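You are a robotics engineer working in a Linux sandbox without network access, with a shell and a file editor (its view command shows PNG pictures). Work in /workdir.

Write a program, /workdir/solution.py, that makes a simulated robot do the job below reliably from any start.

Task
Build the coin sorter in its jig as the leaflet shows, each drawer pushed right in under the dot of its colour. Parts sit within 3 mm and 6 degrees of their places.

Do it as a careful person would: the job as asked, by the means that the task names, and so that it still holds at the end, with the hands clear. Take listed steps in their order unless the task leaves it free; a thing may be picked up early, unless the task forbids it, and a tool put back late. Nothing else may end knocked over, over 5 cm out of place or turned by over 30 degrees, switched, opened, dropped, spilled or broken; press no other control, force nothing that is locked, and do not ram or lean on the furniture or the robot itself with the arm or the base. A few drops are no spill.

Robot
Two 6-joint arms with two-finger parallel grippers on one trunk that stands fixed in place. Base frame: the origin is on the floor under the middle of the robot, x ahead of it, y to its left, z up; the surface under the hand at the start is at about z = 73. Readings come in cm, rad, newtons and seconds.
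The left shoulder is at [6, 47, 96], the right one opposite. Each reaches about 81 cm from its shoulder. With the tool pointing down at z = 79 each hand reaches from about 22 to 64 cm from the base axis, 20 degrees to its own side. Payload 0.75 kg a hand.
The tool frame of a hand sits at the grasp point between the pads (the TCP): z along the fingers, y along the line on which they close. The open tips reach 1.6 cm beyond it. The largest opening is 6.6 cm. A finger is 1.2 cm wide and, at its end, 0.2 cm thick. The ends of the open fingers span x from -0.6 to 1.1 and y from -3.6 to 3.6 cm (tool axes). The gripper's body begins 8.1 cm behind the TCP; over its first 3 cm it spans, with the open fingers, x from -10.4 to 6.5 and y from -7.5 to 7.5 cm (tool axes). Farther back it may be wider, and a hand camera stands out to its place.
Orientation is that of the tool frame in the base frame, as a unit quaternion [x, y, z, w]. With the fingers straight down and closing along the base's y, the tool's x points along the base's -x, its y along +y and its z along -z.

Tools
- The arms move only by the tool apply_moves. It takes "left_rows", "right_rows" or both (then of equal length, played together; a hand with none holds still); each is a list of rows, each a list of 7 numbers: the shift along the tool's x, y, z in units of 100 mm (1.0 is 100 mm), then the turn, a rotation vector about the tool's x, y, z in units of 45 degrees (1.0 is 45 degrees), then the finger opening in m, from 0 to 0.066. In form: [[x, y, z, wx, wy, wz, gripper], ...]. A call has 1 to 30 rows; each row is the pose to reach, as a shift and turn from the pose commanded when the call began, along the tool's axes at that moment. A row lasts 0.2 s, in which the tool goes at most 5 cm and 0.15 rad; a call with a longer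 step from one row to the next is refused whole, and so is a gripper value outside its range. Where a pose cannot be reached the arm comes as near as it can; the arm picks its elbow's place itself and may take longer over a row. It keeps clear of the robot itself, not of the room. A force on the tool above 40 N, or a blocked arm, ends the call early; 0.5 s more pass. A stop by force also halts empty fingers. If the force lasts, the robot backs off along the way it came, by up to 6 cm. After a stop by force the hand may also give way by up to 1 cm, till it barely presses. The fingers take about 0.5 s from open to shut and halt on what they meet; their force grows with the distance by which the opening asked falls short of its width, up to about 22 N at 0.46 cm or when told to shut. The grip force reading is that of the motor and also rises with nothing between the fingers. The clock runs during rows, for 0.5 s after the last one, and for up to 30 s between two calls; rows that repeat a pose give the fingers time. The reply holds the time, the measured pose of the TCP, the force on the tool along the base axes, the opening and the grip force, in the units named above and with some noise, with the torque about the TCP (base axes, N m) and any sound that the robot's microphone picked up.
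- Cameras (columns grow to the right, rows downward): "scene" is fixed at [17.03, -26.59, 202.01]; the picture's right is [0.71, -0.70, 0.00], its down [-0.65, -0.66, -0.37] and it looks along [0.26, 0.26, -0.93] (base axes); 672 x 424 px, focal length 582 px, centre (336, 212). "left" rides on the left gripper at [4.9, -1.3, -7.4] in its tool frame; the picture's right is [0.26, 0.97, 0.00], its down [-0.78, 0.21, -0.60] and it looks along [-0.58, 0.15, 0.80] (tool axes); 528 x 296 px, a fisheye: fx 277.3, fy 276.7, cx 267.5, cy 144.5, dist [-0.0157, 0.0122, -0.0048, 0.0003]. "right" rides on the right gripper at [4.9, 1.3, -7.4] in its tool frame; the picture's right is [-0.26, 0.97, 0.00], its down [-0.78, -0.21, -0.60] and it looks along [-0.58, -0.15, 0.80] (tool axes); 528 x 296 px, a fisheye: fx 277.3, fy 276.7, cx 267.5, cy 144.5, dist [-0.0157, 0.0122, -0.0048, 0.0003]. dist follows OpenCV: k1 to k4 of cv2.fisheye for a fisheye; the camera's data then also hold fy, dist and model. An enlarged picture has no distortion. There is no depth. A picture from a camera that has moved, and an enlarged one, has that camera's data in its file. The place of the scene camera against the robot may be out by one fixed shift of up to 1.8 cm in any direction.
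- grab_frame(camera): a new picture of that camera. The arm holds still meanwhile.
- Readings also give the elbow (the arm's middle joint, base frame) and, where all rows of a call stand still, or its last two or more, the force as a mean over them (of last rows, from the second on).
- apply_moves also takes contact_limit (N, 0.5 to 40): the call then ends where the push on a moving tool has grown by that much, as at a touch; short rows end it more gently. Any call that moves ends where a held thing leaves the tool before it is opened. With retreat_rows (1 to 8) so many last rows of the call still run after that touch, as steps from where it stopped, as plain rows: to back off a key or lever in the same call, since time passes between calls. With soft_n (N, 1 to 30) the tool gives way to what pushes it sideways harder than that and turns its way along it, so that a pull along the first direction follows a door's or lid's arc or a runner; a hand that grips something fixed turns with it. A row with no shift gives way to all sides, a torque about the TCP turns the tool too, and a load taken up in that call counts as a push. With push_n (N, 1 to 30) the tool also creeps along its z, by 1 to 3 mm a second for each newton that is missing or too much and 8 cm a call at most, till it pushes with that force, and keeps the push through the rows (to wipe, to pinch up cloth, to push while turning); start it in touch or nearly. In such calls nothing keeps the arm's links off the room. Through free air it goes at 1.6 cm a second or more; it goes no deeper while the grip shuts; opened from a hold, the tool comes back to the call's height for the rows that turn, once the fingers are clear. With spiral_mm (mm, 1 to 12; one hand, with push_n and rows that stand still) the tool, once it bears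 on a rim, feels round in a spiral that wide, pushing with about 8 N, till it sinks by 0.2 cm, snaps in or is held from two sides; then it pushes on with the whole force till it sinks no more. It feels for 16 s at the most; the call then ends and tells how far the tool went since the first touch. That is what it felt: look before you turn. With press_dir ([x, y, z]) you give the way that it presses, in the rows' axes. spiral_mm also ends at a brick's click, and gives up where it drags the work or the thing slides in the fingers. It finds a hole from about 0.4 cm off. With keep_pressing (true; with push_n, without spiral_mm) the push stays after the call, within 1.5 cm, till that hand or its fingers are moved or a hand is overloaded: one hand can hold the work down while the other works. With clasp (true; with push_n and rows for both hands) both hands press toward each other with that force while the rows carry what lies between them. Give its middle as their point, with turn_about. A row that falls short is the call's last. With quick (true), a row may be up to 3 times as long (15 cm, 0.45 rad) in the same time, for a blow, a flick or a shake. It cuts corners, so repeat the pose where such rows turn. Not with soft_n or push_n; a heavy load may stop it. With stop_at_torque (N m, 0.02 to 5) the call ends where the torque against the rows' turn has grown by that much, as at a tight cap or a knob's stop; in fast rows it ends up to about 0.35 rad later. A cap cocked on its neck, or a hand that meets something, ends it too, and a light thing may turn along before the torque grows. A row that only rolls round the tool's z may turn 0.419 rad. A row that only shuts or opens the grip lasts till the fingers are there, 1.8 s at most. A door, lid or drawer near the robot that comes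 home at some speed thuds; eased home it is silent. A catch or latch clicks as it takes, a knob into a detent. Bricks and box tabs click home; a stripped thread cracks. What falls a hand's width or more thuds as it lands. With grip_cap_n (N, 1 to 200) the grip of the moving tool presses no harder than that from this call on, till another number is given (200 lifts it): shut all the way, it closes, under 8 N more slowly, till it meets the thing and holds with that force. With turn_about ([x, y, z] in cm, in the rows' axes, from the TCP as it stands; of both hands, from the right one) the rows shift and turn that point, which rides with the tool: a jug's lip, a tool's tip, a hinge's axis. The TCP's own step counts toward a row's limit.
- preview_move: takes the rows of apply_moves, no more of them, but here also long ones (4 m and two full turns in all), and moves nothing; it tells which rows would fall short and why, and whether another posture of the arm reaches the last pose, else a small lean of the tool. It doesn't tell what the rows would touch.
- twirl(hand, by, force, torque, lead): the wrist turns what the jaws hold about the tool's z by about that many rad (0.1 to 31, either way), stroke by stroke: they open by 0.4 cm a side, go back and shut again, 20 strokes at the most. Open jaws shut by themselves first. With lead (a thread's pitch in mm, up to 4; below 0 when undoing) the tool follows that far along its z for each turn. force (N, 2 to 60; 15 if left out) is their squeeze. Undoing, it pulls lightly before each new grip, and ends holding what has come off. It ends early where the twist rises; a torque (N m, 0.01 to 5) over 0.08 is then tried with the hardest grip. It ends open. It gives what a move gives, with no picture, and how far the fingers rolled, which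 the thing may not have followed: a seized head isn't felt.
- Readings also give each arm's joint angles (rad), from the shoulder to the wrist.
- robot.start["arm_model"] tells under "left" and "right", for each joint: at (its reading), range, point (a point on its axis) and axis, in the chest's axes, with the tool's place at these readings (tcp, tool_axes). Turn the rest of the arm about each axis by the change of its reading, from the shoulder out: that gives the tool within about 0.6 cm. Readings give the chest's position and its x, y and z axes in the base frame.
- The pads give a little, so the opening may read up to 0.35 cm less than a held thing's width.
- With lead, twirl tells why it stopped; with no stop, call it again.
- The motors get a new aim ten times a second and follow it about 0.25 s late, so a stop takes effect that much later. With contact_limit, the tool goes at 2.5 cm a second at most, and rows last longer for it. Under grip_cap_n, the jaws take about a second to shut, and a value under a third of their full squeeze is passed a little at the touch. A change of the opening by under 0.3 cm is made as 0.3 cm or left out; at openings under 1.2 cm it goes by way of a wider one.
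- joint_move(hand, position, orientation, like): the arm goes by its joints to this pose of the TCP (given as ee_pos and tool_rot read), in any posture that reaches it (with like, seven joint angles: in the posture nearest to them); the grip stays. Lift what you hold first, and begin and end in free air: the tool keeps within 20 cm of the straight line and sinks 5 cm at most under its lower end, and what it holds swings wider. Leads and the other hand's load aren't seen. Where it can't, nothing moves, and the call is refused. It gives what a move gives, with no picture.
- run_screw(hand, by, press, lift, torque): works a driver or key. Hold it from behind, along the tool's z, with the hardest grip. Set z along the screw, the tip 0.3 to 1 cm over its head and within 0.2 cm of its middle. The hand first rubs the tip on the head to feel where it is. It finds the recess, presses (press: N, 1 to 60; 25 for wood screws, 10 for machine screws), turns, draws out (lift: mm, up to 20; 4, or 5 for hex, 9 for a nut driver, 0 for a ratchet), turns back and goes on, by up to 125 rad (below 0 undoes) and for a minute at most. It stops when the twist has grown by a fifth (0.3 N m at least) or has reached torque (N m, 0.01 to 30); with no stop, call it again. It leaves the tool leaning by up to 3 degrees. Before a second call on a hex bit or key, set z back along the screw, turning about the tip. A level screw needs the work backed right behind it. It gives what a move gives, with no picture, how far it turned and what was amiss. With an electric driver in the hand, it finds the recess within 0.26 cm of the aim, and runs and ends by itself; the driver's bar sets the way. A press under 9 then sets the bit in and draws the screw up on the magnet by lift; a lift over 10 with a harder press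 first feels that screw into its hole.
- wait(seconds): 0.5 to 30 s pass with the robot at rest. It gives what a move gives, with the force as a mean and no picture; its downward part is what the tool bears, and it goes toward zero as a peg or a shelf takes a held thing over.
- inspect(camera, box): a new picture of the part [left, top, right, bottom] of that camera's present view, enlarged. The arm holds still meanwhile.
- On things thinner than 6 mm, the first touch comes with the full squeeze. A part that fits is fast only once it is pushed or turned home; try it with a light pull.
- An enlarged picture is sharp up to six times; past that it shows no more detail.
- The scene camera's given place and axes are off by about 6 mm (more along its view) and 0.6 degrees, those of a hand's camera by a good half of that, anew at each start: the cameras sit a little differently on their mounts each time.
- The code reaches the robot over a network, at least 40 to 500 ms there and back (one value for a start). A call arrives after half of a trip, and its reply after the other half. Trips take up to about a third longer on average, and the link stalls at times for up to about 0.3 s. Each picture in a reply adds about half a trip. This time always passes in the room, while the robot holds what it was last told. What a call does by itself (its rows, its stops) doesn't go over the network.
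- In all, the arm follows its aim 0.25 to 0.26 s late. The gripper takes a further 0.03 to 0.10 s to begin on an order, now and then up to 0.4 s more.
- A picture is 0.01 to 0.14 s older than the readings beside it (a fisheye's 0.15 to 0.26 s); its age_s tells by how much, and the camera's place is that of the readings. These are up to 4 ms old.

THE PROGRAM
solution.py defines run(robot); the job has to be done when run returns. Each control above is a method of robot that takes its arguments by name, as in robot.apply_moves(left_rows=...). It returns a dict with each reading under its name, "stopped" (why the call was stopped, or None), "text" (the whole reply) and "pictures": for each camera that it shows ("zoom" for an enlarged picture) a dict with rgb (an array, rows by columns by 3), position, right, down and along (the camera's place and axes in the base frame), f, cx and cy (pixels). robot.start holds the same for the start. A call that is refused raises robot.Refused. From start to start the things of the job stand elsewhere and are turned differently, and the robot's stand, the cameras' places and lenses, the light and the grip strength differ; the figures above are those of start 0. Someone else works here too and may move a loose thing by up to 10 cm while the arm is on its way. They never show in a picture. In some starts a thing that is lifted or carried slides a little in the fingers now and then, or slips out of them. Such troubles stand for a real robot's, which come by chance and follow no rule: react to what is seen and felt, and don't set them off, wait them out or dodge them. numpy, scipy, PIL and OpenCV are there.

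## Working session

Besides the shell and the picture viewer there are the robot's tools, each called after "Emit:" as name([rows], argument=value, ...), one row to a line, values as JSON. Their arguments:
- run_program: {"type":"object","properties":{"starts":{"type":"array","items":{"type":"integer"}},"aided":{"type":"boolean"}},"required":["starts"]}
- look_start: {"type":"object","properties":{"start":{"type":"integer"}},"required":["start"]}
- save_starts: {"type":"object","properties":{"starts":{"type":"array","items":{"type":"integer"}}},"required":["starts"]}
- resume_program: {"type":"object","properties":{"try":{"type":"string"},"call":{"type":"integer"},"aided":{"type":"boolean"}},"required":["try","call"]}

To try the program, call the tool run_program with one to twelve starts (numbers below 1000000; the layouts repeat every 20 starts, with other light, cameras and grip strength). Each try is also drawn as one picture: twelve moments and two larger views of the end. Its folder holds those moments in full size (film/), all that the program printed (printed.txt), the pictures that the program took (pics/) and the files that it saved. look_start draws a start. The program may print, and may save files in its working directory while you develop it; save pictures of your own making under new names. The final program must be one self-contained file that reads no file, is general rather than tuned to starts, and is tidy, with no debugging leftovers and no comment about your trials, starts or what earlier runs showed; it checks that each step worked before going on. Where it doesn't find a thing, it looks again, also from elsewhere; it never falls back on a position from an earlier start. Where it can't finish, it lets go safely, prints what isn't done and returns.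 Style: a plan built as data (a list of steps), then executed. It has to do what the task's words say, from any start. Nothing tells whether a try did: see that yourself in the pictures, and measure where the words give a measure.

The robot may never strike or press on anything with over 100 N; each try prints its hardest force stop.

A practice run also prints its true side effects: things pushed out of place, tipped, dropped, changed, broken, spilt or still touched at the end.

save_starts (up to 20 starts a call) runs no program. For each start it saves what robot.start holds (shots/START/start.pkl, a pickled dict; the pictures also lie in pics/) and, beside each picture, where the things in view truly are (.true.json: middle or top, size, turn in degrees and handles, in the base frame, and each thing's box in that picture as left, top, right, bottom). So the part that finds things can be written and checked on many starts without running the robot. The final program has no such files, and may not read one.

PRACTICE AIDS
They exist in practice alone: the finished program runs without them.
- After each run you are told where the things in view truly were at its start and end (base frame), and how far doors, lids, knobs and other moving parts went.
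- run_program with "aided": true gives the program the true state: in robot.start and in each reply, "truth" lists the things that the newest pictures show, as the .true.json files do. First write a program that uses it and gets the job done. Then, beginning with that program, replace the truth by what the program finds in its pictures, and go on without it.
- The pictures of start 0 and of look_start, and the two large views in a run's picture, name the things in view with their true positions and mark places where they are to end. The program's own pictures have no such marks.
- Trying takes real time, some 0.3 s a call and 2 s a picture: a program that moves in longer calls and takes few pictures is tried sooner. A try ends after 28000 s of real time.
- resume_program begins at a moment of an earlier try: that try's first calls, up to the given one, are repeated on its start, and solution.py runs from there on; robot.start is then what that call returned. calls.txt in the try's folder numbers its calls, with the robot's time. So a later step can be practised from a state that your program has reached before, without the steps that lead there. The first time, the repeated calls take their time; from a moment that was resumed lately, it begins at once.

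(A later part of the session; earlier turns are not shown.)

```bash
cd /workdir/dev; ls -la; cat mk.sh; wc -l p*.py dbg.py; cat p0_head.py p1_shapes.py
```

```text
total 41812
drwxr-xr-x 3 agent agent     4096 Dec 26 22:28 .
drwxr-xr-x 7 agent agent     4096 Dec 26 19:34 ..
-rw-r--r-- 1 agent agent     2378 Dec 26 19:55 G.pkl
-rw-r--r-- 1 agent agent     1092 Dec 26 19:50 arm_dev.py
drwxr-xr-x 2 agent agent     4096 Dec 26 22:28 bak020
-rw-r--r-- 1 agent agent     2955 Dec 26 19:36 base0.py
-rw-r--r-- 1 agent agent    10990 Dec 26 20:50 blob.py
-rw-r--r-- 1 agent agent 11972810 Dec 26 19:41 cams.pkl
-rw-r--r-- 1 agent agent     2659 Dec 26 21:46 dbg.py
-rw-r--r-- 1 agent agent      744 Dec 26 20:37 e1.py
-rw-r--r-- 1 agent agent     1781 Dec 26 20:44 e2.py
-rw-r--r-- 1 agent agent     2230 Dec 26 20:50 e3.py
-rw-r--r-- 1 agent agent      701 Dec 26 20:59 e4.py
-rw-r--r-- 1 agent agent     1256 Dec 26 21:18 e5.py
-rw-r--r-- 1 agent agent      534 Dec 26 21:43 e6.py
-rw-r--r-- 1 agent agent      328 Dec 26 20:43 embed.py
-rw-r--r-- 1 agent agent    43328 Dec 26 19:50 fine.npy
-rw-r--r-- 1 agent agent     2642 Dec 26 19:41 gridfit.py
-rw-r--r-- 1 agent agent 13423651 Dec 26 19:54 hand4.pkl
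-rwxr-xr-x 1 agent agent      149 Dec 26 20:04 mk.sh
-rw-r--r-- 1 agent agent     5373 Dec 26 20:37 old_p5.py
-rw-r--r-- 1 agent agent     1191 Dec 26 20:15 p0_head.py
-rw-r--r-- 1 agent agent     6212 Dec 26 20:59 p1_shapes.py
-rw-r--r-- 1 agent agent    17567 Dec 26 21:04 p2_vision.py
-rw-r--r-- 1 agent agent    11346 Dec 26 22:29 p3_arm.py
-rw-r--r-- 1 agent agent    13605 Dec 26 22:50 p4_world.py
-rw-r--r-- 1 agent agent    23224 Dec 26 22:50 p5_steps.py
-rw-r--r-- 1 agent agent     2129 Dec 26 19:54 pfit.py
-rw-r--r-- 1 agent agent      723 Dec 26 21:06 replay.py
-rw-r--r-- 1 agent agent 17103084 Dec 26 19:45 scams.pkl
-rw-r--r-- 1 agent agent     5946 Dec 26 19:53 shapes_dev.py
-rw-r--r-- 1 agent agent     1113 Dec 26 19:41 t1.py
-rw-r--r-- 1 agent agent      859 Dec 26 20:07 t10.py
-rw-r--r-- 1 agent agent     1444 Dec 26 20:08 t11.py
-rw-r--r-- 1 agent agent      785 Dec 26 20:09 t12.py
-rw-r--r-- 1 agent agent      705 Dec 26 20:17 t13.py
-rw-r--r-- 1 agent agent     1057 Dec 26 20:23 t14.py
-rw-r--r-- 1 agent agent     1103 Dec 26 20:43 t15.py
-rw-r--r-- 1 agent agent      906 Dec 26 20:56 t16.py
-rw-r--r-- 1 agent agent     1863 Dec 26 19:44 t2.py
-rw-r--r-- 1 agent agent     1812 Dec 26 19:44 t3.py
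-rw-r--r-- 1 agent agent      928 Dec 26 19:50 t4.py
-rw-r--r-- 1 agent agent     1303 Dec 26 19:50 t5.py
-rw-r--r-- 1 agent agent     1257 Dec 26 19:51 t6.py
-rw-r--r-- 1 agent agent      922 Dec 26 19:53 t7.py
-rw-r--r-- 1 agent agent     2170 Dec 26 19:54 t8.py
-rw-r--r-- 1 agent agent      782 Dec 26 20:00 t9.py
-rw-r--r-- 1 agent agent     1720 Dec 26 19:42 util.py
-rw-r--r-- 1 agent agent     1145 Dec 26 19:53 vdev.py
#!/bin/sh
cd /workdir/dev; cat p0_head.py p1_shapes.py p2_vision.py p3_arm.py p4_world.py "$@" > ../solution.py; cd ..; python3 -c "import solution"
   49 p0_head.py
  145 p1_shapes.py
  350 p2_vision.py
  232 p3_arm.py
  261 p4_world.py
  475 p5_steps.py
   36 pfit.py
   48 dbg.py
 1596 total
"""Builds the cardboard coin sorter: four walls, the chute, three drawers."""
import math

import cv2
import numpy as np
from numpy.linalg import inv, norm
from scipy.spatial import cKDTree
from scipy.spatial.transform import Rotation

X, Y, Z = np.eye(3)
DEG = math.pi / 180


# ---------------------------------------------------------------- poses (4 x 4, cm)

def pose(position=(0, 0, 0), turn=(0, 0, 0)):
    T = np.eye(4)
    T[:3, :3] = Rotation.from_rotvec(np.asarray(turn, float)).as_matrix()
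    T[:3, 3] = position
    return T


def carry(T, points):
    return np.asarray(points, float) @ T[:3, :3].T + T[:3, 3]


def turn_of(T):
    return Rotation.from_matrix(T[:3, :3]).as_rotvec()


def nudged(T, step):
    """T shifted by step[:3] and turned about its own origin by step[3:], in the outer axes."""
    U = pose(T[:3, 3] + step[:3], step[3:])
    U[:3, :3] = U[:3, :3] @ T[:3, :3]
    return U


def gap(goal, T):
    """The step that nudges T onto goal."""
    return np.r_[goal[:3, 3] - T[:3, 3], turn_of(goal @ inv(T))]


def yaw_of(T):
    return math.atan2(T[1, 0] - T[0, 1], T[0, 0] + T[1, 1])


def unit(v):
    return v / (norm(v, axis=-1, keepdims=True) + 1e-12)



# ---------------------------------------------------------------- materials

OTHER, MAT, BLUE, DARKBLUE, SLOT, CARD, FLUTE, WOOD, GREY, RED, YELLOW, WHITE, RAMP, BLACK, SHADE = range(15)
MAT_RGB = (75, 100, 92)
# Ranges of warmth, greenness and log brightness, once the mat has been brought to MAT_RGB.
LOOKS = {
    OTHER: ((-.03, .05), (-.03, .04), (0, 1.5)),
    MAT: ((-.10, -.03), (.10, .19), (-.9, .4)),
    BLUE: ((-.42, -.2), (-.17, -.04), (-.1, 1)),
    DARKBLUE: ((-.5, -.13), (-.2, 0), (-1.6, -.45)),
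    SLOT: ((-.5, .25), (-.25, .1), (-4, -.6)),
    CARD: ((.1, .25), (-.02, .07), (-1.3, .8)),
    FLUTE: ((.05, .25), (-.02, .08), (-1.6, .9)),
    WOOD: ((.07, .25), (-.02, .07), (-.5, 1.2)),
    GREY: ((-.04, .03), (-.04, .03), (-1.2, .8)),
    RED: ((.25, .8), (-.8, -.2), (-2, .6)),
    YELLOW: ((.29, .6), (.03, .25), (-1.2, .8)),
    WHITE: ((-.02, .06), (-.03, .04), (-.6, 1.2)),
    RAMP: ((-.03, .05), (-.03, .03), (.2, 1.3)),
    BLACK: ((-.08, .08), (-.06, .06), (-3, -.75)),
    SHADE: ((.03, .3), (-.05, .08), (-3, 0)),
}
FAMILY = np.arange(len(LOOKS))
FAMILY[[FLUTE, WOOD, SHADE]] = CARD
FAMILY[[WHITE, RAMP, GREY]] = OTHER


# ---------------------------------------------------------------- solids, as lists of (corners, material)

def flat(outline, axis, level):
    return np.insert(np.asarray(outline, float), axis, level, axis=1)


def normal_of(corners):
    return unit(np.cross(corners, np.roll(corners, -1, 0)).sum(0))


def facing(corners, direction):
    return corners if normal_of(corners) @ direction > 0 else corners[::-1]


def loft(rings, face, rim=None):
    if normal_of(rings[0]) @ (rings[-1].mean(0) - rings[0].mean(0)) < 0:
        rings = [ring[::-1] for ring in rings]
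    sides = [(np.array([a[k - 1], a[k], b[k], b[k - 1]]), face if rim is None else rim)
             for a, b in zip(rings, rings[1:]) for k in range(len(a))]
    return [(rings[0][::-1], face), (rings[-1], face)] + sides


def plate(outline, axis, low, high, face, rim=None):
    return loft([flat(outline, axis, low), flat(outline, axis, high)], face, rim)


def decal(outline, axis, level, side, material):
    return [(facing(flat(outline, axis, level + 0.003 * side), side * np.eye(3)[axis]), material)]


def rect(a0, a1, b0, b1):
    return [(a0, b0), (a1, b0), (a1, b1), (a0, b1)]


def block(x0, x1, y0, y1, height, material):
    return plate(rect(x0, x1, y0, y1), 2, 0, height, material)


def circle(a, b, radius, count=16):
    return [(a + radius * math.cos(t), b + radius * math.sin(t)) for t in np.arange(count) * 2 * math.pi / count]


def rounded(a, b, radius):
    return [(sa * (a - radius) + radius * math.cos(t), sb * (b - radius) + radius * math.sin(t))
            for k, (sa, sb) in enumerate(((1, 1), (-1, 1), (-1, -1), (1, -1)))
            for t in (k + np.arange(4) / 3) * math.pi / 2]


# ---------------------------------------------------------------- the kit (x: to the rail, y: to the high end)

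SLOTS = (8.7, 2.9, -2.9, -8.7)
DOTS = {WHITE: (5.8, 0.62), YELLOW: (0.0, 0.71), RED: (-5.8, 0.83)}  # place along the chute, radius
DECK, RAIL, TAB, NOTCH_FLOOR, NOTCH_DEPTH = 1.8, 4.37, 1.1, 6.5, 1.2
TABLE, BOARD = 73.0, 2.0  # the table's height, the board's thickness
JIG_ON_MAT = pose((-1, 0, 0))
GRID = np.array([(x - .02, y, 0, 0, 1, 0) for x in range(-15, 16, 2) for y in np.arange(-30.8, 31, .4)
                 if abs(y % 2 - 1) > .3]
                + [(x, y - .03, 0, 1, 0, 0) for y in range(-31, 32, 2) for x in np.arange(-14.8, 15, .4)
                   if abs(x % 2 - 1) > .3])


def mat_solids():
    return [[(flat(rect(-16, 16, -32, 32), 2, 0), MAT)]]


def plinth_solids():
    outline = rounded(5.5, 10.5, 0.6)
    return ([plate(outline, 2, 0, 0.65, SHADE), plate(outline, 2, 0.65, DECK, BLUE, DARKBLUE),
             plate(rect(RAIL, 5.08, -9.5, 9.5), 2, DECK, 3.0, WOOD)]
            + [decal(rect(-2.53, 2.53, y - 0.28, y + 0.28), 2, DECK, 1, SLOT) for y in SLOTS])


def jig_solids():
    return ([block(5.55 * s, 6.13 * s, -6.3, 6.3, 1.0, GREY) for s in (1, -1)]
            + [block(-3.27, 3.27, 10.57 * s, 11.15 * s, 1.0, GREY) for s in (1, -1)])


def rack_solids():
    return [block(-2.5, 2.5, 0.285 * s, 0.86 * s, 1.4, GREY) for s in (1, -1)]


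def wall_solids():
    half = [(2.3, 0), (2.5, 0.4), (2.5, TAB), (4.3, TAB), (4.3, 7.9), (2.25, 7.9), (2.05, 7.5), (2.05, NOTCH_FLOOR)]
    return [plate(half + [(-x, z) for x, z in half[::-1]], 1, -0.25, 0.25, CARD, FLUTE)]


def chute_top(y):
    return 3.8 + max(y + 4.08, 0) * 0.4


def chute_solids():
    side = [(10.3, 0)] + [(y, chute_top(y)) for y in (10.3, -4.08, -10.3)] + [(-10.3, 0)]
    for y in SLOTS[::-1]:
        notch = [(0.47, 0), (0.29, 0.4), (0.29, NOTCH_DEPTH)]
        side += [(y - a, z) for a, z in notch] + [(y + a, z) for a, z in notch[::-1]]
    solids = [plate(side, 0, x, x + 0.5, CARD, FLUTE) for x in (-2.0, 1.5)]
    solids.append(plate(rect(-1.5, 1.5, 1.4, 3.8), 1, -10.3, -9.8, CARD, FLUTE))
    solids.append(plate(rect(-1.5, 1.5, 1.6, 8.57), 1, 9.8, 10.3, CARD, FLUTE))
    for ends in ((10.0, 7.19), (4.58, 1.54), (-1.31, -4.16)):
        ramp = [(y, chute_top(y) - 0.855) for y in ends] + [(y, chute_top(y) - 1.055) for y in ends[::-1]]
        solids.append(plate(ramp, 0, -1.5, 1.5, RAMP))
    return solids + [decal(circle(y, 2.17, radius), 0, x, s, colour) for colour, (y, radius) in DOTS.items()
                     for x, s in ((-2.0, -1), (-1.5, 1), (1.5, -1), (2.0, 1))]


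def drawer_solids(colour):
    knob = [flat(circle(0, 2.0, radius, 10), 0, -4 - out) for radius, out in ((0.5, 0), (0.71, 0.95), (0.57, 1.3))]
    return ([plate(rect(-4, 4, -2.55, 2.55), 2, 0, 0.3, colour, SHADE), loft(knob, WOOD)]
            + [plate(rect(-4, 3.7, 0.3, 3.6), 1, y, y + 0.3, colour, FLUTE) for y in (-2.55, 2.25)]
            + [plate(rect(-2.25, 2.25, 0.3, 3.6), 0, x, x + 0.3, colour, FLUTE) for x in (-4, 3.7)])


def finger_solids(side):
    sections = ((1.48, -0.1, 0.9, 0, 0.17), (-4, -2.14, 1.92, 0.55, 2.6), (-8, -2.7, 2, 1, 2.6))
    blade = [flat(rect(x0, x1, side * y0, side * y1), 2, z) for z, x0, x1, y0, y1 in sections]
    return [loft(blade, BLACK), plate(circle(1.92, -5.11, 0.85, 12), 1, side * 0.78, side * 2.6, BLACK)]
```

```bash
cd /workdir/dev; cat p2_vision.py p3_arm.py
```

```text
# ---------------------------------------------------------------- pictures

def spots_on(corners, step):
    """Evenly spread points inside a flat face."""
    along = unit(corners[1] - corners[0])
    axes = np.array([along, np.cross(normal_of(corners), along)])
    outline = np.float32((corners - corners[0]) @ axes.T)
    low, size = outline.min(0), np.ptp(outline, axis=0)
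    counts = np.maximum(1, (size / step).round().astype(int))
    lattice = low + (np.indices(counts).reshape(2, -1).T + 0.5) / counts * size
    inside = [cv2.pointPolygonTest(outline, tuple(map(float, point)), False) > 0 for point in lattice]
    return corners[0] + lattice[inside] @ axes


class Shape:
    """A rigid thing as flat faces, with points along its edges and the faces that meet there."""

    def __init__(self, *solids):
        self.faces, self.material, points, tangents, sides = [], [], [], [], []
        for solid in solids:
            first = len(self.faces)
            owner = {}
            for corners, material in solid:
                for a, b in zip(corners, np.roll(corners, -1, 0)):
                    owner[tuple(a.round(4)), tuple(b.round(4))] = len(self.faces)
                self.faces.append(corners)
                self.material.append(material)
            for face, corners in enumerate(self.faces[first:], first):
                for a, b in zip(corners, np.roll(corners, -1, 0)):
                    count = math.ceil(norm(b - a) / 0.16)
                    points.append(a + np.outer((np.arange(count) + 0.5) / count, b - a))
                    tangents += [unit(b - a)] * count
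                    sides += [(face, owner.get((tuple(b.round(4)), tuple(a.round(4))), -1))] * count
        self.points, self.tangents, self.sides = np.vstack(points), np.array(tangents), np.array(sides)
        self.normals = np.array([normal_of(corners) for corners in self.faces])
        self.anchors = np.array([corners[0] for corners in self.faces])
        self.corners = np.vstack(self.faces)
        self.starts = np.cumsum([0] + [len(corners) for corners in self.faces])
        spots = [spots_on(corners, 0.45) for corners in self.faces]
        self.spots, self.spot_face = np.vstack(spots), np.repeat(range(len(spots)), [len(s) for s in spots])
        cloud = np.vstack([self.points, self.spots])
        self.cloud = cloud[np.unique((cloud / 0.3).round(), axis=0, return_index=True)[1]]

    def turned_to(self, eye):
        return ((eye - self.anchors) * self.normals).sum(1) > 1e-3


class Body:
    """A shape at a pose in the mat's frame."""

    def __init__(self, name, shape, T):
        self.name, self.shape, self.T = name, shape, T


def in_front(corners, near=0.4):
    kept = []
    for a, b in zip(corners, np.roll(corners, -1, 0)):
        if a[2] >= near:
            kept.append(a)
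        if (a[2] >= near) != (b[2] >= near):
            kept.append(a + (b - a) * (near - a[2]) / (b[2] - a[2]))
    return np.array(kept)


def sample(image, uv):
    uv = (uv - 0.5).astype(np.float32)
    return cv2.remap(image, uv[..., 0], uv[..., 1], cv2.INTER_LINEAR, borderMode=cv2.BORDER_REPLICATE)


class View:
    """An undistorted picture and its camera's pose in the mat's frame."""

    def __init__(self, picture, T, gains):
        self.rgb = np.asarray(picture["rgb"], np.float32)
        self.f, self.centre = picture["f"], np.array([picture["cx"], picture["cy"]])
        self.size = np.array(self.rgb.shape[1::-1])
        self.T, self.hands = T, []
        self.set_gains(gains)

    def set_gains(self, gains):
        self.gains = gains
        self.even = cv2.GaussianBlur(self.rgb * np.float32(gains), (0, 0), 0.7)
        r, g, b = cv2.split(cv2.GaussianBlur(self.even, (0, 0), 0.8))
        total = r + g + b + 3
        self.traits = ((r - b) / total, (2 * g - r - b) / total, np.log(total / sum(MAT_RGB)))
        self.likes = {}

    def like(self, material):
        """For each pixel, how much it looks like the material, from 0 to 1."""
        if material not in self.likes:
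            far = sum((np.maximum(np.maximum(low - trait, trait - high), 0) / soft) ** 2
                      for trait, (low, high), soft in zip(self.traits, LOOKS[material], (0.025, 0.025, 0.15)))
            self.likes[material] = np.exp(-0.5 * far)
        return self.likes[material]

    def agreement(self, material):
        """For each pixel, how much it looks like what the map of materials has there."""
        result = np.zeros(material.shape, np.float32)
        for kind in np.flatnonzero(np.bincount(material.ravel())):
            result[material == kind] = self.like(kind)[material == kind]
        return result

    def balance(self, bodies=None):
        """Sets the colour gains so that the mat has its usual colour; with no bodies, the greenest part is the mat."""
        warmth, greenness, _ = self.traits
        if bodies is None:
            greenness = cv2.medianBlur(greenness * (warmth < 0.12), 5)
            mat = greenness >= np.percentile(greenness, 96)
        else:
            mat = (self.render(bodies)[1] == MAT) & (greenness > 0.07) & (abs(warmth + 0.06) < 0.07)
        if mat.sum() > 1500:
            colour = np.median(self.rgb[mat], 0)
            lit = np.percentile(self.rgb[mat].sum(1), 70) / colour.sum()
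            self.set_gains(np.array(MAT_RGB) / (colour * lit))

    def project(self, points):
        local = carry(inv(self.T), points)
        depth = np.maximum(local[..., 2], 1e-3)
        return local[..., :2] / depth[..., None] * self.f + self.centre, depth

    def inside(self, uv, margin):
        return ((uv > margin) & (uv < self.size - margin)).all(-1)

    def cover(self, image, points, places, nearness=None):
        """For each place (x, y, yaw), the mean of the image over the points put there; hidden ones count 0."""
        ground = (places[:, :1] + 1j * places[:, 1:2]) + np.exp(1j * places[:, 2:]) * (points[:, 0] + 1j * points[:, 1])
        uv, depth = self.project(np.dstack(np.broadcast_arrays(ground.real, ground.imag, points[:, 2])))
        seen = self.inside(uv, 1)
        if nearness is not None:
            seen &= sample(nearness, uv) * (depth - 0.6) < 1
        return (sample(image, uv) * seen).mean(1)

    def render(self, bodies, under=None):
        """Nearness (1 / depth), material and body number of what each pixel should show.

        The bodies are drawn with the hands, or into the maps of an earlier rendering."""
        number = np.full(self.size[::-1], -1, np.int8)
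        if under is None:
            under, bodies = (np.zeros(number.shape, np.float32), np.zeros(number.shape, np.uint8)), bodies + self.hands
        nearness, material = under[0].copy(), under[1].copy()
        xs, ys = (np.float32((np.arange(n) + 0.5 - c) / self.f) for n, c in zip(self.size, self.centre))
        for index, body in enumerate(bodies):
            shape, M = body.shape, inv(self.T) @ body.T
            corners, normals = carry(M, shape.corners), shape.normals @ M[:3, :3].T
            for face in np.flatnonzero(shape.turned_to(inv(M)[:3, 3])):
                ring = corners[shape.starts[face]:shape.starts[face + 1]]
                a, b, c = np.float32(normals[face] / (normals[face] @ ring[0]))
                if ring[:, 2].min() < 0.4:
                    ring = in_front(ring)
                    if len(ring) < 3:
                        continue
                uv = ring[:, :2] / ring[:, 2:] * self.f + self.centre - 0.5
                x0, y0 = np.maximum(uv.min(0), 0).astype(int)
                x1, y1 = np.minimum(uv.max(0) + 2, self.size).astype(int)
                if x1 <= x0 or y1 <= y0:
                    continue
                mask = np.zeros((y1 - y0, x1 - x0), np.uint8)
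                cv2.fillPoly(mask, [((uv - (x0, y0)) * 8).round().astype(np.int32)], 1, shift=3)
                here = np.minimum(a * xs[x0:x1] + b * ys[y0:y1, None] + c, 1 / ring[:, 2].min())
                mask = (mask > 0) & (here > nearness[y0:y1, x0:x1])
                nearness[y0:y1, x0:x1][mask] = here[mask]
                material[y0:y1, x0:x1][mask] = shape.material[face]
                number[y0:y1, x0:x1][mask] = index
        return nearness, material, number

    def across(self, points, tangents):
        """Pixels of the points, and the unit vectors across their edges."""
        uv, depth = self.project(points)
        along = unit(self.project(points + 0.01 * tangents)[0] - uv)
        return uv, along[:, ::-1] * (1, -1), depth

    def edges(self, bodies, index, maps):
        """The visible points of a body's edges that part two unlike materials."""
        nearness, material, number = maps
        shape, T = bodies[index].shape, bodies[index].T
        front = np.append(shape.turned_to(carry(inv(T), self.T[:3, 3])), False)
        own, twin = shape.sides.T
        picked = np.flatnonzero(front[own] & (~front[twin] | (own < twin)))
        points, tangents = carry(T, shape.points[picked]), shape.tangents[picked] @ T[:3, :3].T
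        uv, normal, depth = self.across(points, tangents)
        ok = self.inside(uv, 6) & (depth > 1)
        picked, points, uv, normal, depth = picked[ok], points[ok], uv[ok], normal[ok], depth[ok]
        (iu, iv), (ou, ov), (cu, cv) = ((uv + k * normal).astype(int).T for k in (2.5, -2.5, -1))
        inner, outer = material[iv, iu], material[ov, ou]
        ok = (number[iv, iu] == index) & (FAMILY[inner] != FAMILY[outer])
        ok &= nearness[cv, cu] * (depth - 0.1 - 6 * depth / self.f) < 1
        cell = (uv // 5).astype(int) @ (1, 1000) + 10 ** 6 * own[picked]
        keep = np.flatnonzero(ok)[np.unique(cell[ok], return_index=True)[1]]
        return Marks(self, points[keep], uv[keep], normal[keep], inner[keep], outer[keep], picked[keep])

    def grid(self, maps):
        """The points of the mat's grid lines that are in plain sight."""
        clear = cv2.erode(np.uint8((maps[1] == MAT) & (self.like(MAT) > 0.3)), np.ones((9, 9), np.uint8))
        uv, normal, depth = self.across(GRID[:, :3], GRID[:, 3:])
        ok = np.flatnonzero(self.inside(uv, 8) & (depth > 1) & (depth < self.f / 9))
        ok = ok[clear[uv[ok, 1].astype(int), uv[ok, 0].astype(int)] > 0]
        ok = ok[np.unique((uv[ok] // 9).astype(int) @ (1, 1000), return_index=True)[1]]
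        return Marks(self, GRID[ok, :3], uv[ok], normal[ok], None, None, ok)


class Marks:
    """Points of the model in one view, and how well the picture fits each at offsets across it."""

    def __init__(self, view, points, uv, normal, inner, outer, index):
        self.view, self.points, self.uv, self.normal = view, points, uv, normal
        self.inner, self.outer, self.index = inner, outer, index

    def profile(self, image, reach, which=slice(None)):
        uv, normal = self.uv[which], self.normal[which]
        line = uv[:, None] + np.arange(-reach, reach + 1)[:, None] * normal[:, None]
        along = normal[:, None, ::-1] * (1, -1)
        return np.mean([sample(image, line + k * along) for k in (-2, 0, 2)], 0)

    def search(self, reach):
        """Sets fit (per point and offset) and offset (the same, refined below a pixel)."""
        steps = np.arange(-reach, reach + 1)
        self.fit = np.zeros((len(self.uv), len(steps)))
        self.offset = self.fit + steps
        if not len(self.uv):
            return self
        colour = self.profile(self.view.even, reach + 4)
        at = lambda a, k: a[:, 4 + k:a.shape[1] - 4 + k]
        if self.inner is None:
            light = np.log(colour.sum(2) + 10)
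            low, peak, high = (at(light, k) - (at(light, k - 3) + at(light, k + 3)) / 2 for k in (-1, 0, 1))
            ridge = at(light, 0) - np.maximum(at(light, -4), at(light, 4))
            self.fit = 0.7 * np.clip(ridge / 0.04, 0, 1) ** 2
        else:
            for materials, sign in ((self.inner, 1), (self.outer, -1)):
                for material in np.unique(materials):
                    which = materials == material
                    like = self.profile(self.view.like(material), reach + 4, which)
                    step = at(like, 3) + at(like, 4) - at(like, -3) - at(like, -4)
                    self.fit[which] += sign * step / 4
            self.fit = np.clip(self.fit * 1.2, 0, 1) ** 2
            contrast = unit(at(colour, 3) - at(colour, -3))
            low, peak, high = (((at(colour, k + 1) - at(colour, k - 1)) * contrast).sum(2) for k in (-1, 0, 1))
            self.fit *= np.clip(peak / 6, 0, 1)
        self.fit *= (peak >= low) & (peak > high)
        self.offset += np.clip(0.5 * (low - high) / np.minimum(low - 2 * peak + high, -1e-6), -0.5, 0.5)
        return self

    def shifts(self, T):
        """How far each point moves across its edge when T carries it, and the rates per nudge of T."""
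        view = self.view
        points = carry(T, self.points)
        uv, depth = view.project(points)
        slope = np.c_[self.normal * view.f, -((uv - view.centre) * self.normal).sum(1)] / depth[:, None]
        slope = slope @ view.T[:3, :3].T
        return ((uv - self.uv) * self.normal).sum(1), slope, points

    def support(self, T=np.eye(4), within=1.5):
        """The number of points that the picture confirms."""
        near = abs(self.offset - self.shifts(T)[0][:, None]) < within
        return int(((self.fit * near).max(1, initial=0) > 0.15).sum())


def settle(marks, T, prior, stiffness, reach):
    """The pose, near prior, at which the marks (taken at pose T) best meet their edges."""
    back, spread, information = inv(T), reach / 2, stiffness
    while True:
        information, pull = stiffness.copy(), stiffness @ gap(prior, T)
        for m in marks:
            shift, slope, points = m.shifts(T @ back)
            miss = m.offset - shift[:, None]
            weight = m.fit * np.exp(-0.5 * (miss / spread) ** 2)
            total = weight.sum(1)
            miss = (weight * miss).sum(1) / (total + 1e-9)
            weight = np.minimum(total, 1) / max(1.0, spread / 3) ** 2
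            rates = np.c_[slope, np.cross(points - T[:3, 3], slope)]
            information += rates.T @ (rates * weight[:, None])
            pull += rates.T @ (weight * miss)
        T = nudged(T, np.linalg.solve(information, pull))
        if spread <= max(0.8, reach / 12):
            return T, information
        spread *= 0.8


def stiffness_of(shift, turn, axes=np.eye(3)):
    """The weight of a guess that is good to so many cm and degrees along the given axes."""
    both = np.kron(np.eye(2), axes)
    return both @ np.diag(1 / np.r_[np.ones(3) * shift, np.ones(3) * turn * DEG] ** 2) @ both.T


class Fit:
    """A fitted pose: how many edge points confirm it, what share that is, and how sure it is."""

    def __init__(self, marks, moved, information):
        self.count = sum(m.support(moved) for m in marks)
        self.share = self.count / max(1, sum(len(m.uv) for m in marks))
        self.information = information
        self.doubt = np.sqrt(np.diag(inv(information)))

    def __repr__(self):
        return f"{self.count} points, {self.share:.0%}"


def fit_camera(view, bodies, landmarks, shift, turn, reaches):
    """Moves the view's camera till the landmarks and the grid lie where the picture shows them.

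    bodies() gives all that is in sight, with what rides on the camera placed anew."""
    prior = view.T
    for reach in reaches:
        scene = bodies()
        maps = view.render(scene)
        marks = [view.edges(scene, k, maps).search(reach) for k, body in enumerate(scene) if body in landmarks]
        lines = [view.grid(maps).search(reach)] if reach <= 8 else []
        stiffness = stiffness_of(shift, turn)
        T, information = settle(marks + lines, view.T, view.T @ inv(prior) @ view.T, stiffness, reach)
        fit = Fit(marks, T @ inv(view.T), information)
        fit.grid = Fit(lines, T @ inv(view.T), information)
        view.T = view.T @ inv(T) @ view.T
    return fit


def fit_body(views, backdrops, parts, stiffness, reaches):
    """Moves the parts as one, about the first, till the views show them where they are."""
    prior = parts[0].T
    for reach in reaches:
        marks = []
        for view, backdrop in zip(views, backdrops):
            maps = view.render(parts, backdrop)
            marks += [view.edges(parts, k, maps).search(reach) for k in range(len(parts))]
        T, information = settle(marks, parts[0].T, prior, stiffness, reach)
        moved = T @ inv(parts[0].T)
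        for part in parts:
            part.T = moved @ part.T
    return Fit(marks, moved, information)


def lattice(*axes):
    return np.stack(np.meshgrid(*axes, indexing="ij"), -1).reshape(-1, len(axes))


def best_places(score, centre, span, step, count=1):
    """The few best places (x, y, yaw) within span of the centre, each as (score, pose)."""
    step = np.array(step)
    places = centre + lattice(*(np.arange(-a, a + b / 2, b) for a, b in zip(span, step)))
    scores = np.concatenate([score(some) for some in np.array_split(places, len(places) // 2000 + 1)])
    around, found = lattice(*[np.arange(-2, 3)] * 3) * step, []
    for _ in range(count):
        place = places[scores.argmax()]
        apart = np.c_[places[:, :2] - place[:2], np.angle(np.exp(1j * (places[:, 2] - place[2])))]
        scores[(abs(apart) < 2.5 * step).all(1)] = -np.inf
        for scale in (0.5, 0.25, 0.1):
            near = place + scale * around
            place = near[score(near).argmax()]
        found.append((score(place[None])[0], pose((*place[:2], 0), Z * place[2])))
    return sorted(found, key=lambda pair: -pair[0])


# ---------------------------------------------------------------- arms

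WIDEST = 6.6


class Trouble(Exception):
    """A step did not go as planned."""


def pose_in(reply, side):
    T = np.eye(4)
    T[:3, :3] = Rotation.from_quat(reply[side + "_tool_rot"]).as_matrix()
    T[:3, 3] = reply[side + "_ee_pos"]
    return T


def camera_pose(picture):
    T = np.eye(4)
    T[:3, :3] = Rotation.from_matrix(np.array([picture[k] for k in ("right", "down", "along")]).T).as_matrix()
    T[:3, 3] = picture["position"]
    return T


class Chain:
    """The six joints of an arm, in the base frame."""
    USED = [0, 1, 3, 4, 5, 6]
    HAND, STRETCH = 20.0, 60.1  # wrist to grasp point; shoulder to wrist with a straight arm

    def __init__(self, start, side):
        model = start["arm_model"][side]
        chest = camera_pose(dict(zip(("right", "down", "along"), start["chest axes"]), position=start["chest position"]))
        self.zero, self.limits = (np.array(model[k])[self.USED] for k in ("at", "range"))
        self.points = carry(chest, np.array(model["point"])[self.USED])
        self.axes = unit(np.array(model["axis"])[self.USED]) @ chest[:3, :3].T
        self.tool = chest @ camera_pose(dict(zip(("right", "down", "along"), model["tool_axes"]), position=model["tcp"]))
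        self.shoulder = self.points[1]

    def forward(self, joints):
        """The tool's pose, and its rates per joint."""
        turns = Rotation.from_rotvec(self.axes * (joints - self.zero)[:, None]).as_matrix()
        R, shift, axes, points = np.eye(3), np.zeros(3), [], []
        for turn, point, axis in zip(turns, self.points, self.axes):
            axes.append(R @ axis)
            points.append(R @ point + shift)
            R = R @ turn
            shift = points[-1] - R @ point
        T = np.eye(4)
        T[:3, :3], T[:3, 3] = R @ self.tool[:3, :3], R @ self.tool[:3, 3] + shift
        return T, np.hstack([np.cross(axes, T[:3, 3] - np.array(points)), axes]).T

    def stretch(self, T):
        return norm(T[:3, 3] - self.HAND * T[:3, 2] - self.shoulder)

    def posture(self, goal):
        """The joints for a pose with the elbow up and the hand bent down; None where there are none."""
        wrist = goal[:3, 3] - self.HAND * goal[:3, 2] - self.shoulder
        ahead = np.cross(self.axes[1], Z)
        waist = self.zero[0] + self.axes[0, 2] * math.atan2(np.cross(ahead, wrist)[2], ahead @ wrist)
        joints = np.array([waist, 0.5, 1.3, 0, 1.2, 0])
        T, rates = self.forward(joints)
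        joints[5] = turn_of(goal @ inv(T)) @ rates[3:, 5]
        joints = self.solve(goal, joints)
        if joints is None:
            return None
        if joints[4] < 0:
            joints[3:] = joints[3] + math.pi, -joints[4], joints[5] + math.pi
        return (joints + math.pi) % (2 * math.pi) - math.pi

    def solve(self, goal, joints):
        """The joints for a pose, from joints near them; None where there are none."""
        if self.stretch(goal) > self.STRETCH - 0.15:
            return None
        for _ in range(40):
            T, rates = self.forward(joints)
            step = np.linalg.solve(rates.T @ rates + 1e-5 * np.eye(6), rates.T @ gap(goal, T))
            joints = joints + step * min(1, 0.3 / (abs(step).max() + 1e-9))
            if abs(step).max() < 1e-3:
                return joints
        return None

    def margin(self, joints):
        return min((joints - self.limits[:, 0]).min(), (self.limits[:, 1] - joints).min())


class Arm:
    """One arm. Its poses are those of the true tool in the mat's frame."""
    # How far the command has to lead each joint before it turns backward or forward (rad).
    LEAD = np.array([[-.0025, -.025, -.005, -.002, -.002, -.002], [.0025, .007, .005, .002, .002, .002]])
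    STIFFNESS = np.array([280, 185, 215, 70, 130, 60]) * 100.0  # N cm per rad

    def __init__(self, robot, side):
        self.robot, self.side = robot, side
        self.chain = Chain(robot.start, side)
        self.base = np.eye(4)           # the base in the mat's frame
        self.offsets = np.zeros(6)      # what the joints truly are beyond their readings
        self.residue = np.zeros(6)      # the nudge that these two left unexplained at the last look
        self.doubt = np.diag(np.array([2, 2, 1.2, .01, .01, .04] + [.01, .01, .015, .035, .035, .035]) ** 2)
        self.mount = np.eye(4)          # the correction of the camera's place on the hand
        self.calibrated = False
        self.gains, self.looks = np.ones(3), 0
        self.held, self.hold, self.held_width = None, None, 0.0
        self.opening = min(robot.start[side + "_width"], WIDEST)
        self.lead, self.load = self.LEAD.mean(0), np.zeros(6)
        self.note(robot.start)
        self.lens = inv(self.read) @ camera_pose(robot.start["pictures"][side])

    def note(self, reply):
        self.read = pose_in(reply, self.side)
        self.width, self.force = reply[self.side + "_width"], np.array(reply[self.side + "_wrist_force"])
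        joints = np.array(reply[self.side + "_joint angles"])[Chain.USED]
        finer = self.chain.solve(self.read, joints)
        self.joints = joints if finer is None or abs(finer - joints).max() > 0.02 else finer

    def tool_at(self, joints):
        return nudged(self.base @ self.chain.forward(joints + self.offsets)[0], self.residue)

    @property
    def tool(self):
        return self.tool_at(self.joints)

    @property
    def shoulder(self):
        return carry(self.base, self.chain.shoulder)

    def learn(self, tool):
        """Takes in that the tool was seen at this pose."""
        self.residue, self.looks = np.zeros(6), self.looks + 1
        rates = np.kron(np.eye(2), self.base[:3, :3]) @ self.chain.forward(self.joints + self.offsets)[1]
        swing = np.cross(np.eye(3), self.tool[:3, 3] - self.base[:3, 3]).T
        rates = np.hstack([np.block([[np.eye(3), swing], [np.zeros((3, 3)), np.eye(3)]]), rates])
        noise = inv(stiffness_of(0.12, 0.35))
        gain = self.doubt @ rates.T @ inv(rates @ self.doubt @ rates.T + noise)
        step = gain @ gap(tool, self.tool)
        self.doubt = self.doubt - gain @ rates @ self.doubt + 1e-7 * np.eye(12)
        self.base, self.offsets = nudged(self.base, step[:6]), self.offsets + step[6:]
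        self.residue = gap(tool, self.tool)

    def joints_for(self, tool, near=None):
        """The readings at which the tool has this pose; None where it is out of reach."""
        T = inv(self.base) @ nudged(tool, -self.residue)
        joints = self.chain.posture(T) if near is None else self.chain.solve(T, near + self.offsets)
        return joints - self.offsets if joints is not None and self.chain.margin(joints - self.offsets) > 0 else None

    def spare(self, tool):
        """How much reach is left at this pose (cm); below 0 where the arm can't take it."""
        spare = Chain.STRETCH - self.chain.stretch(inv(self.base) @ tool)
        joints = self.joints_for(tool)
        return min(spare, -0.1 if joints is None else 40 * self.chain.margin(joints))

    def route(self, stops):
        """Joint angles along a way by the joints through the stops; None where one is out of reach."""
        way = [self.joints]
        for stop in stops:
            start, end = way[-1], self.joints_for(stop)
            if end is None:
                return None
            step = gap(self.tool_at(end), self.tool_at(start))
            count = math.ceil(max(norm(step[:3]) / 2.5, norm(step[3:]) / 0.1, abs(end - start).max() / 0.15, 1))
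            way += [start + (end - start) * k / count for k in range(1, count + 1)] + [end]
        return way[1:-1]

    def move(self, goal, pace=3.0, push=None, rows=1):
        """Goes straight to the goal: through free air, or leaning on what it meets with the force push."""
        start, way = self.tool, [self.joints]
        step = gap(goal, start)
        count = math.ceil(max(norm(step[:3]) / pace, norm(step[3:]) / 0.05, rows))
        for k in range(1, count + 1):
            way.append(self.joints_for(nudged(start, step * k / count), way[-1]))
            if way[-1] is None:
                raise Trouble(f"the {self.side} arm can't reach that far")
        self.follow(way[1:], push)

    def follow(self, way, push=None):
        """Moves through the joint angles, with the lead that friction and the push call for."""
        load = np.zeros(6)
        if push is not None:
            load = self.chain.forward(way[-1])[1][:3].T @ self.base[:3, :3].T @ push / self.STIFFNESS
        start, lead, aims = self.joints, np.clip(self.lead, *self.LEAD), []
        before = start + self.load
        for k, joints in enumerate(way, 1):
            aim = joints + self.load + (load - self.load) * k / len(way)
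            turning = np.clip((aim - before) / 0.001, -1, 1)
            lead = lead + abs(turning) * (np.where(turning > 0, self.LEAD[1], self.LEAD[0]) - lead)
            aims.append(aim + lead)
            before = aim
        self.play(aims, 1)
        self.lead, self.load = self.lead + self.load - load, load
        if not load.any():
            followed = (self.joints - start) * np.sign(turning) > 0.004
            self.lead = np.clip(np.where(followed, lead, self.lead), *self.LEAD)
        if push is None and self.force[2] > 8:
            raise Trouble(f"the {self.side} hand came down on something")

    def play(self, aims, rest, **options):
        """Sends joint aims as rows, in as few calls as they fit in."""
        last = self.chain.forward(self.joints + self.lead + self.load)[0]
        poses = [last]
        for aim in aims:
            step = gap(self.chain.forward(aim)[0], poses[-1])
            count = math.ceil(max(norm(step[:3]) / 4.5, norm(step[3:]) / 0.14, 1e-6))
            poses += [nudged(poses[-1], step * k / count) for k in range(1, count + 1)]
        poses = poses[1:] + poses[-1:] * rest
        while poses:
            steps = [inv(last) @ T for T in poses[:30]]
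            rows = [[*map(float, T[:3, 3] / 10), *map(float, turn_of(T) / (45 * DEG)), round(self.opening / 100, 4)]
                    for T in steps]
            reply = self.robot.apply_moves(**{self.side + "_rows": rows}, **options)
            last, poses = poses[len(rows) - 1], [] if reply["stopped"] else poses[30:]
        self.note(reply)
        self.lead = aims[-1] - self.joints - self.load
        if reply["stopped"]:
            self.lead, self.load = self.LEAD.mean(0), np.zeros(6)
        if self.held and self.width < self.held_width / 2:
            part, self.held = self.held, None
            part.T = None
            raise Trouble(f"the {part.name} slipped out of the fingers")
        if reply["stopped"]:
            raise Trouble(f"the {self.side} arm was stopped: {reply['stopped']}")

    def grip(self, opening, force=200):
        self.opening = opening
        self.play([self.joints + self.lead + self.load], 5, grip_cap_n=force)

    def settle(self, goal, point=(0, 0, 0), within=0.1, tries=5):
        """Moves till the given point of the tool is at its goal; height counts less."""
        for _ in range(tries):
            miss = carry(goal, point) - carry(self.tool, point)
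            if norm(miss * (1, 1, 0.3)) < within and norm(gap(goal, self.tool)[3:]) < 0.5 * DEG:
                return
            self.move(goal, pace=1.5)
```

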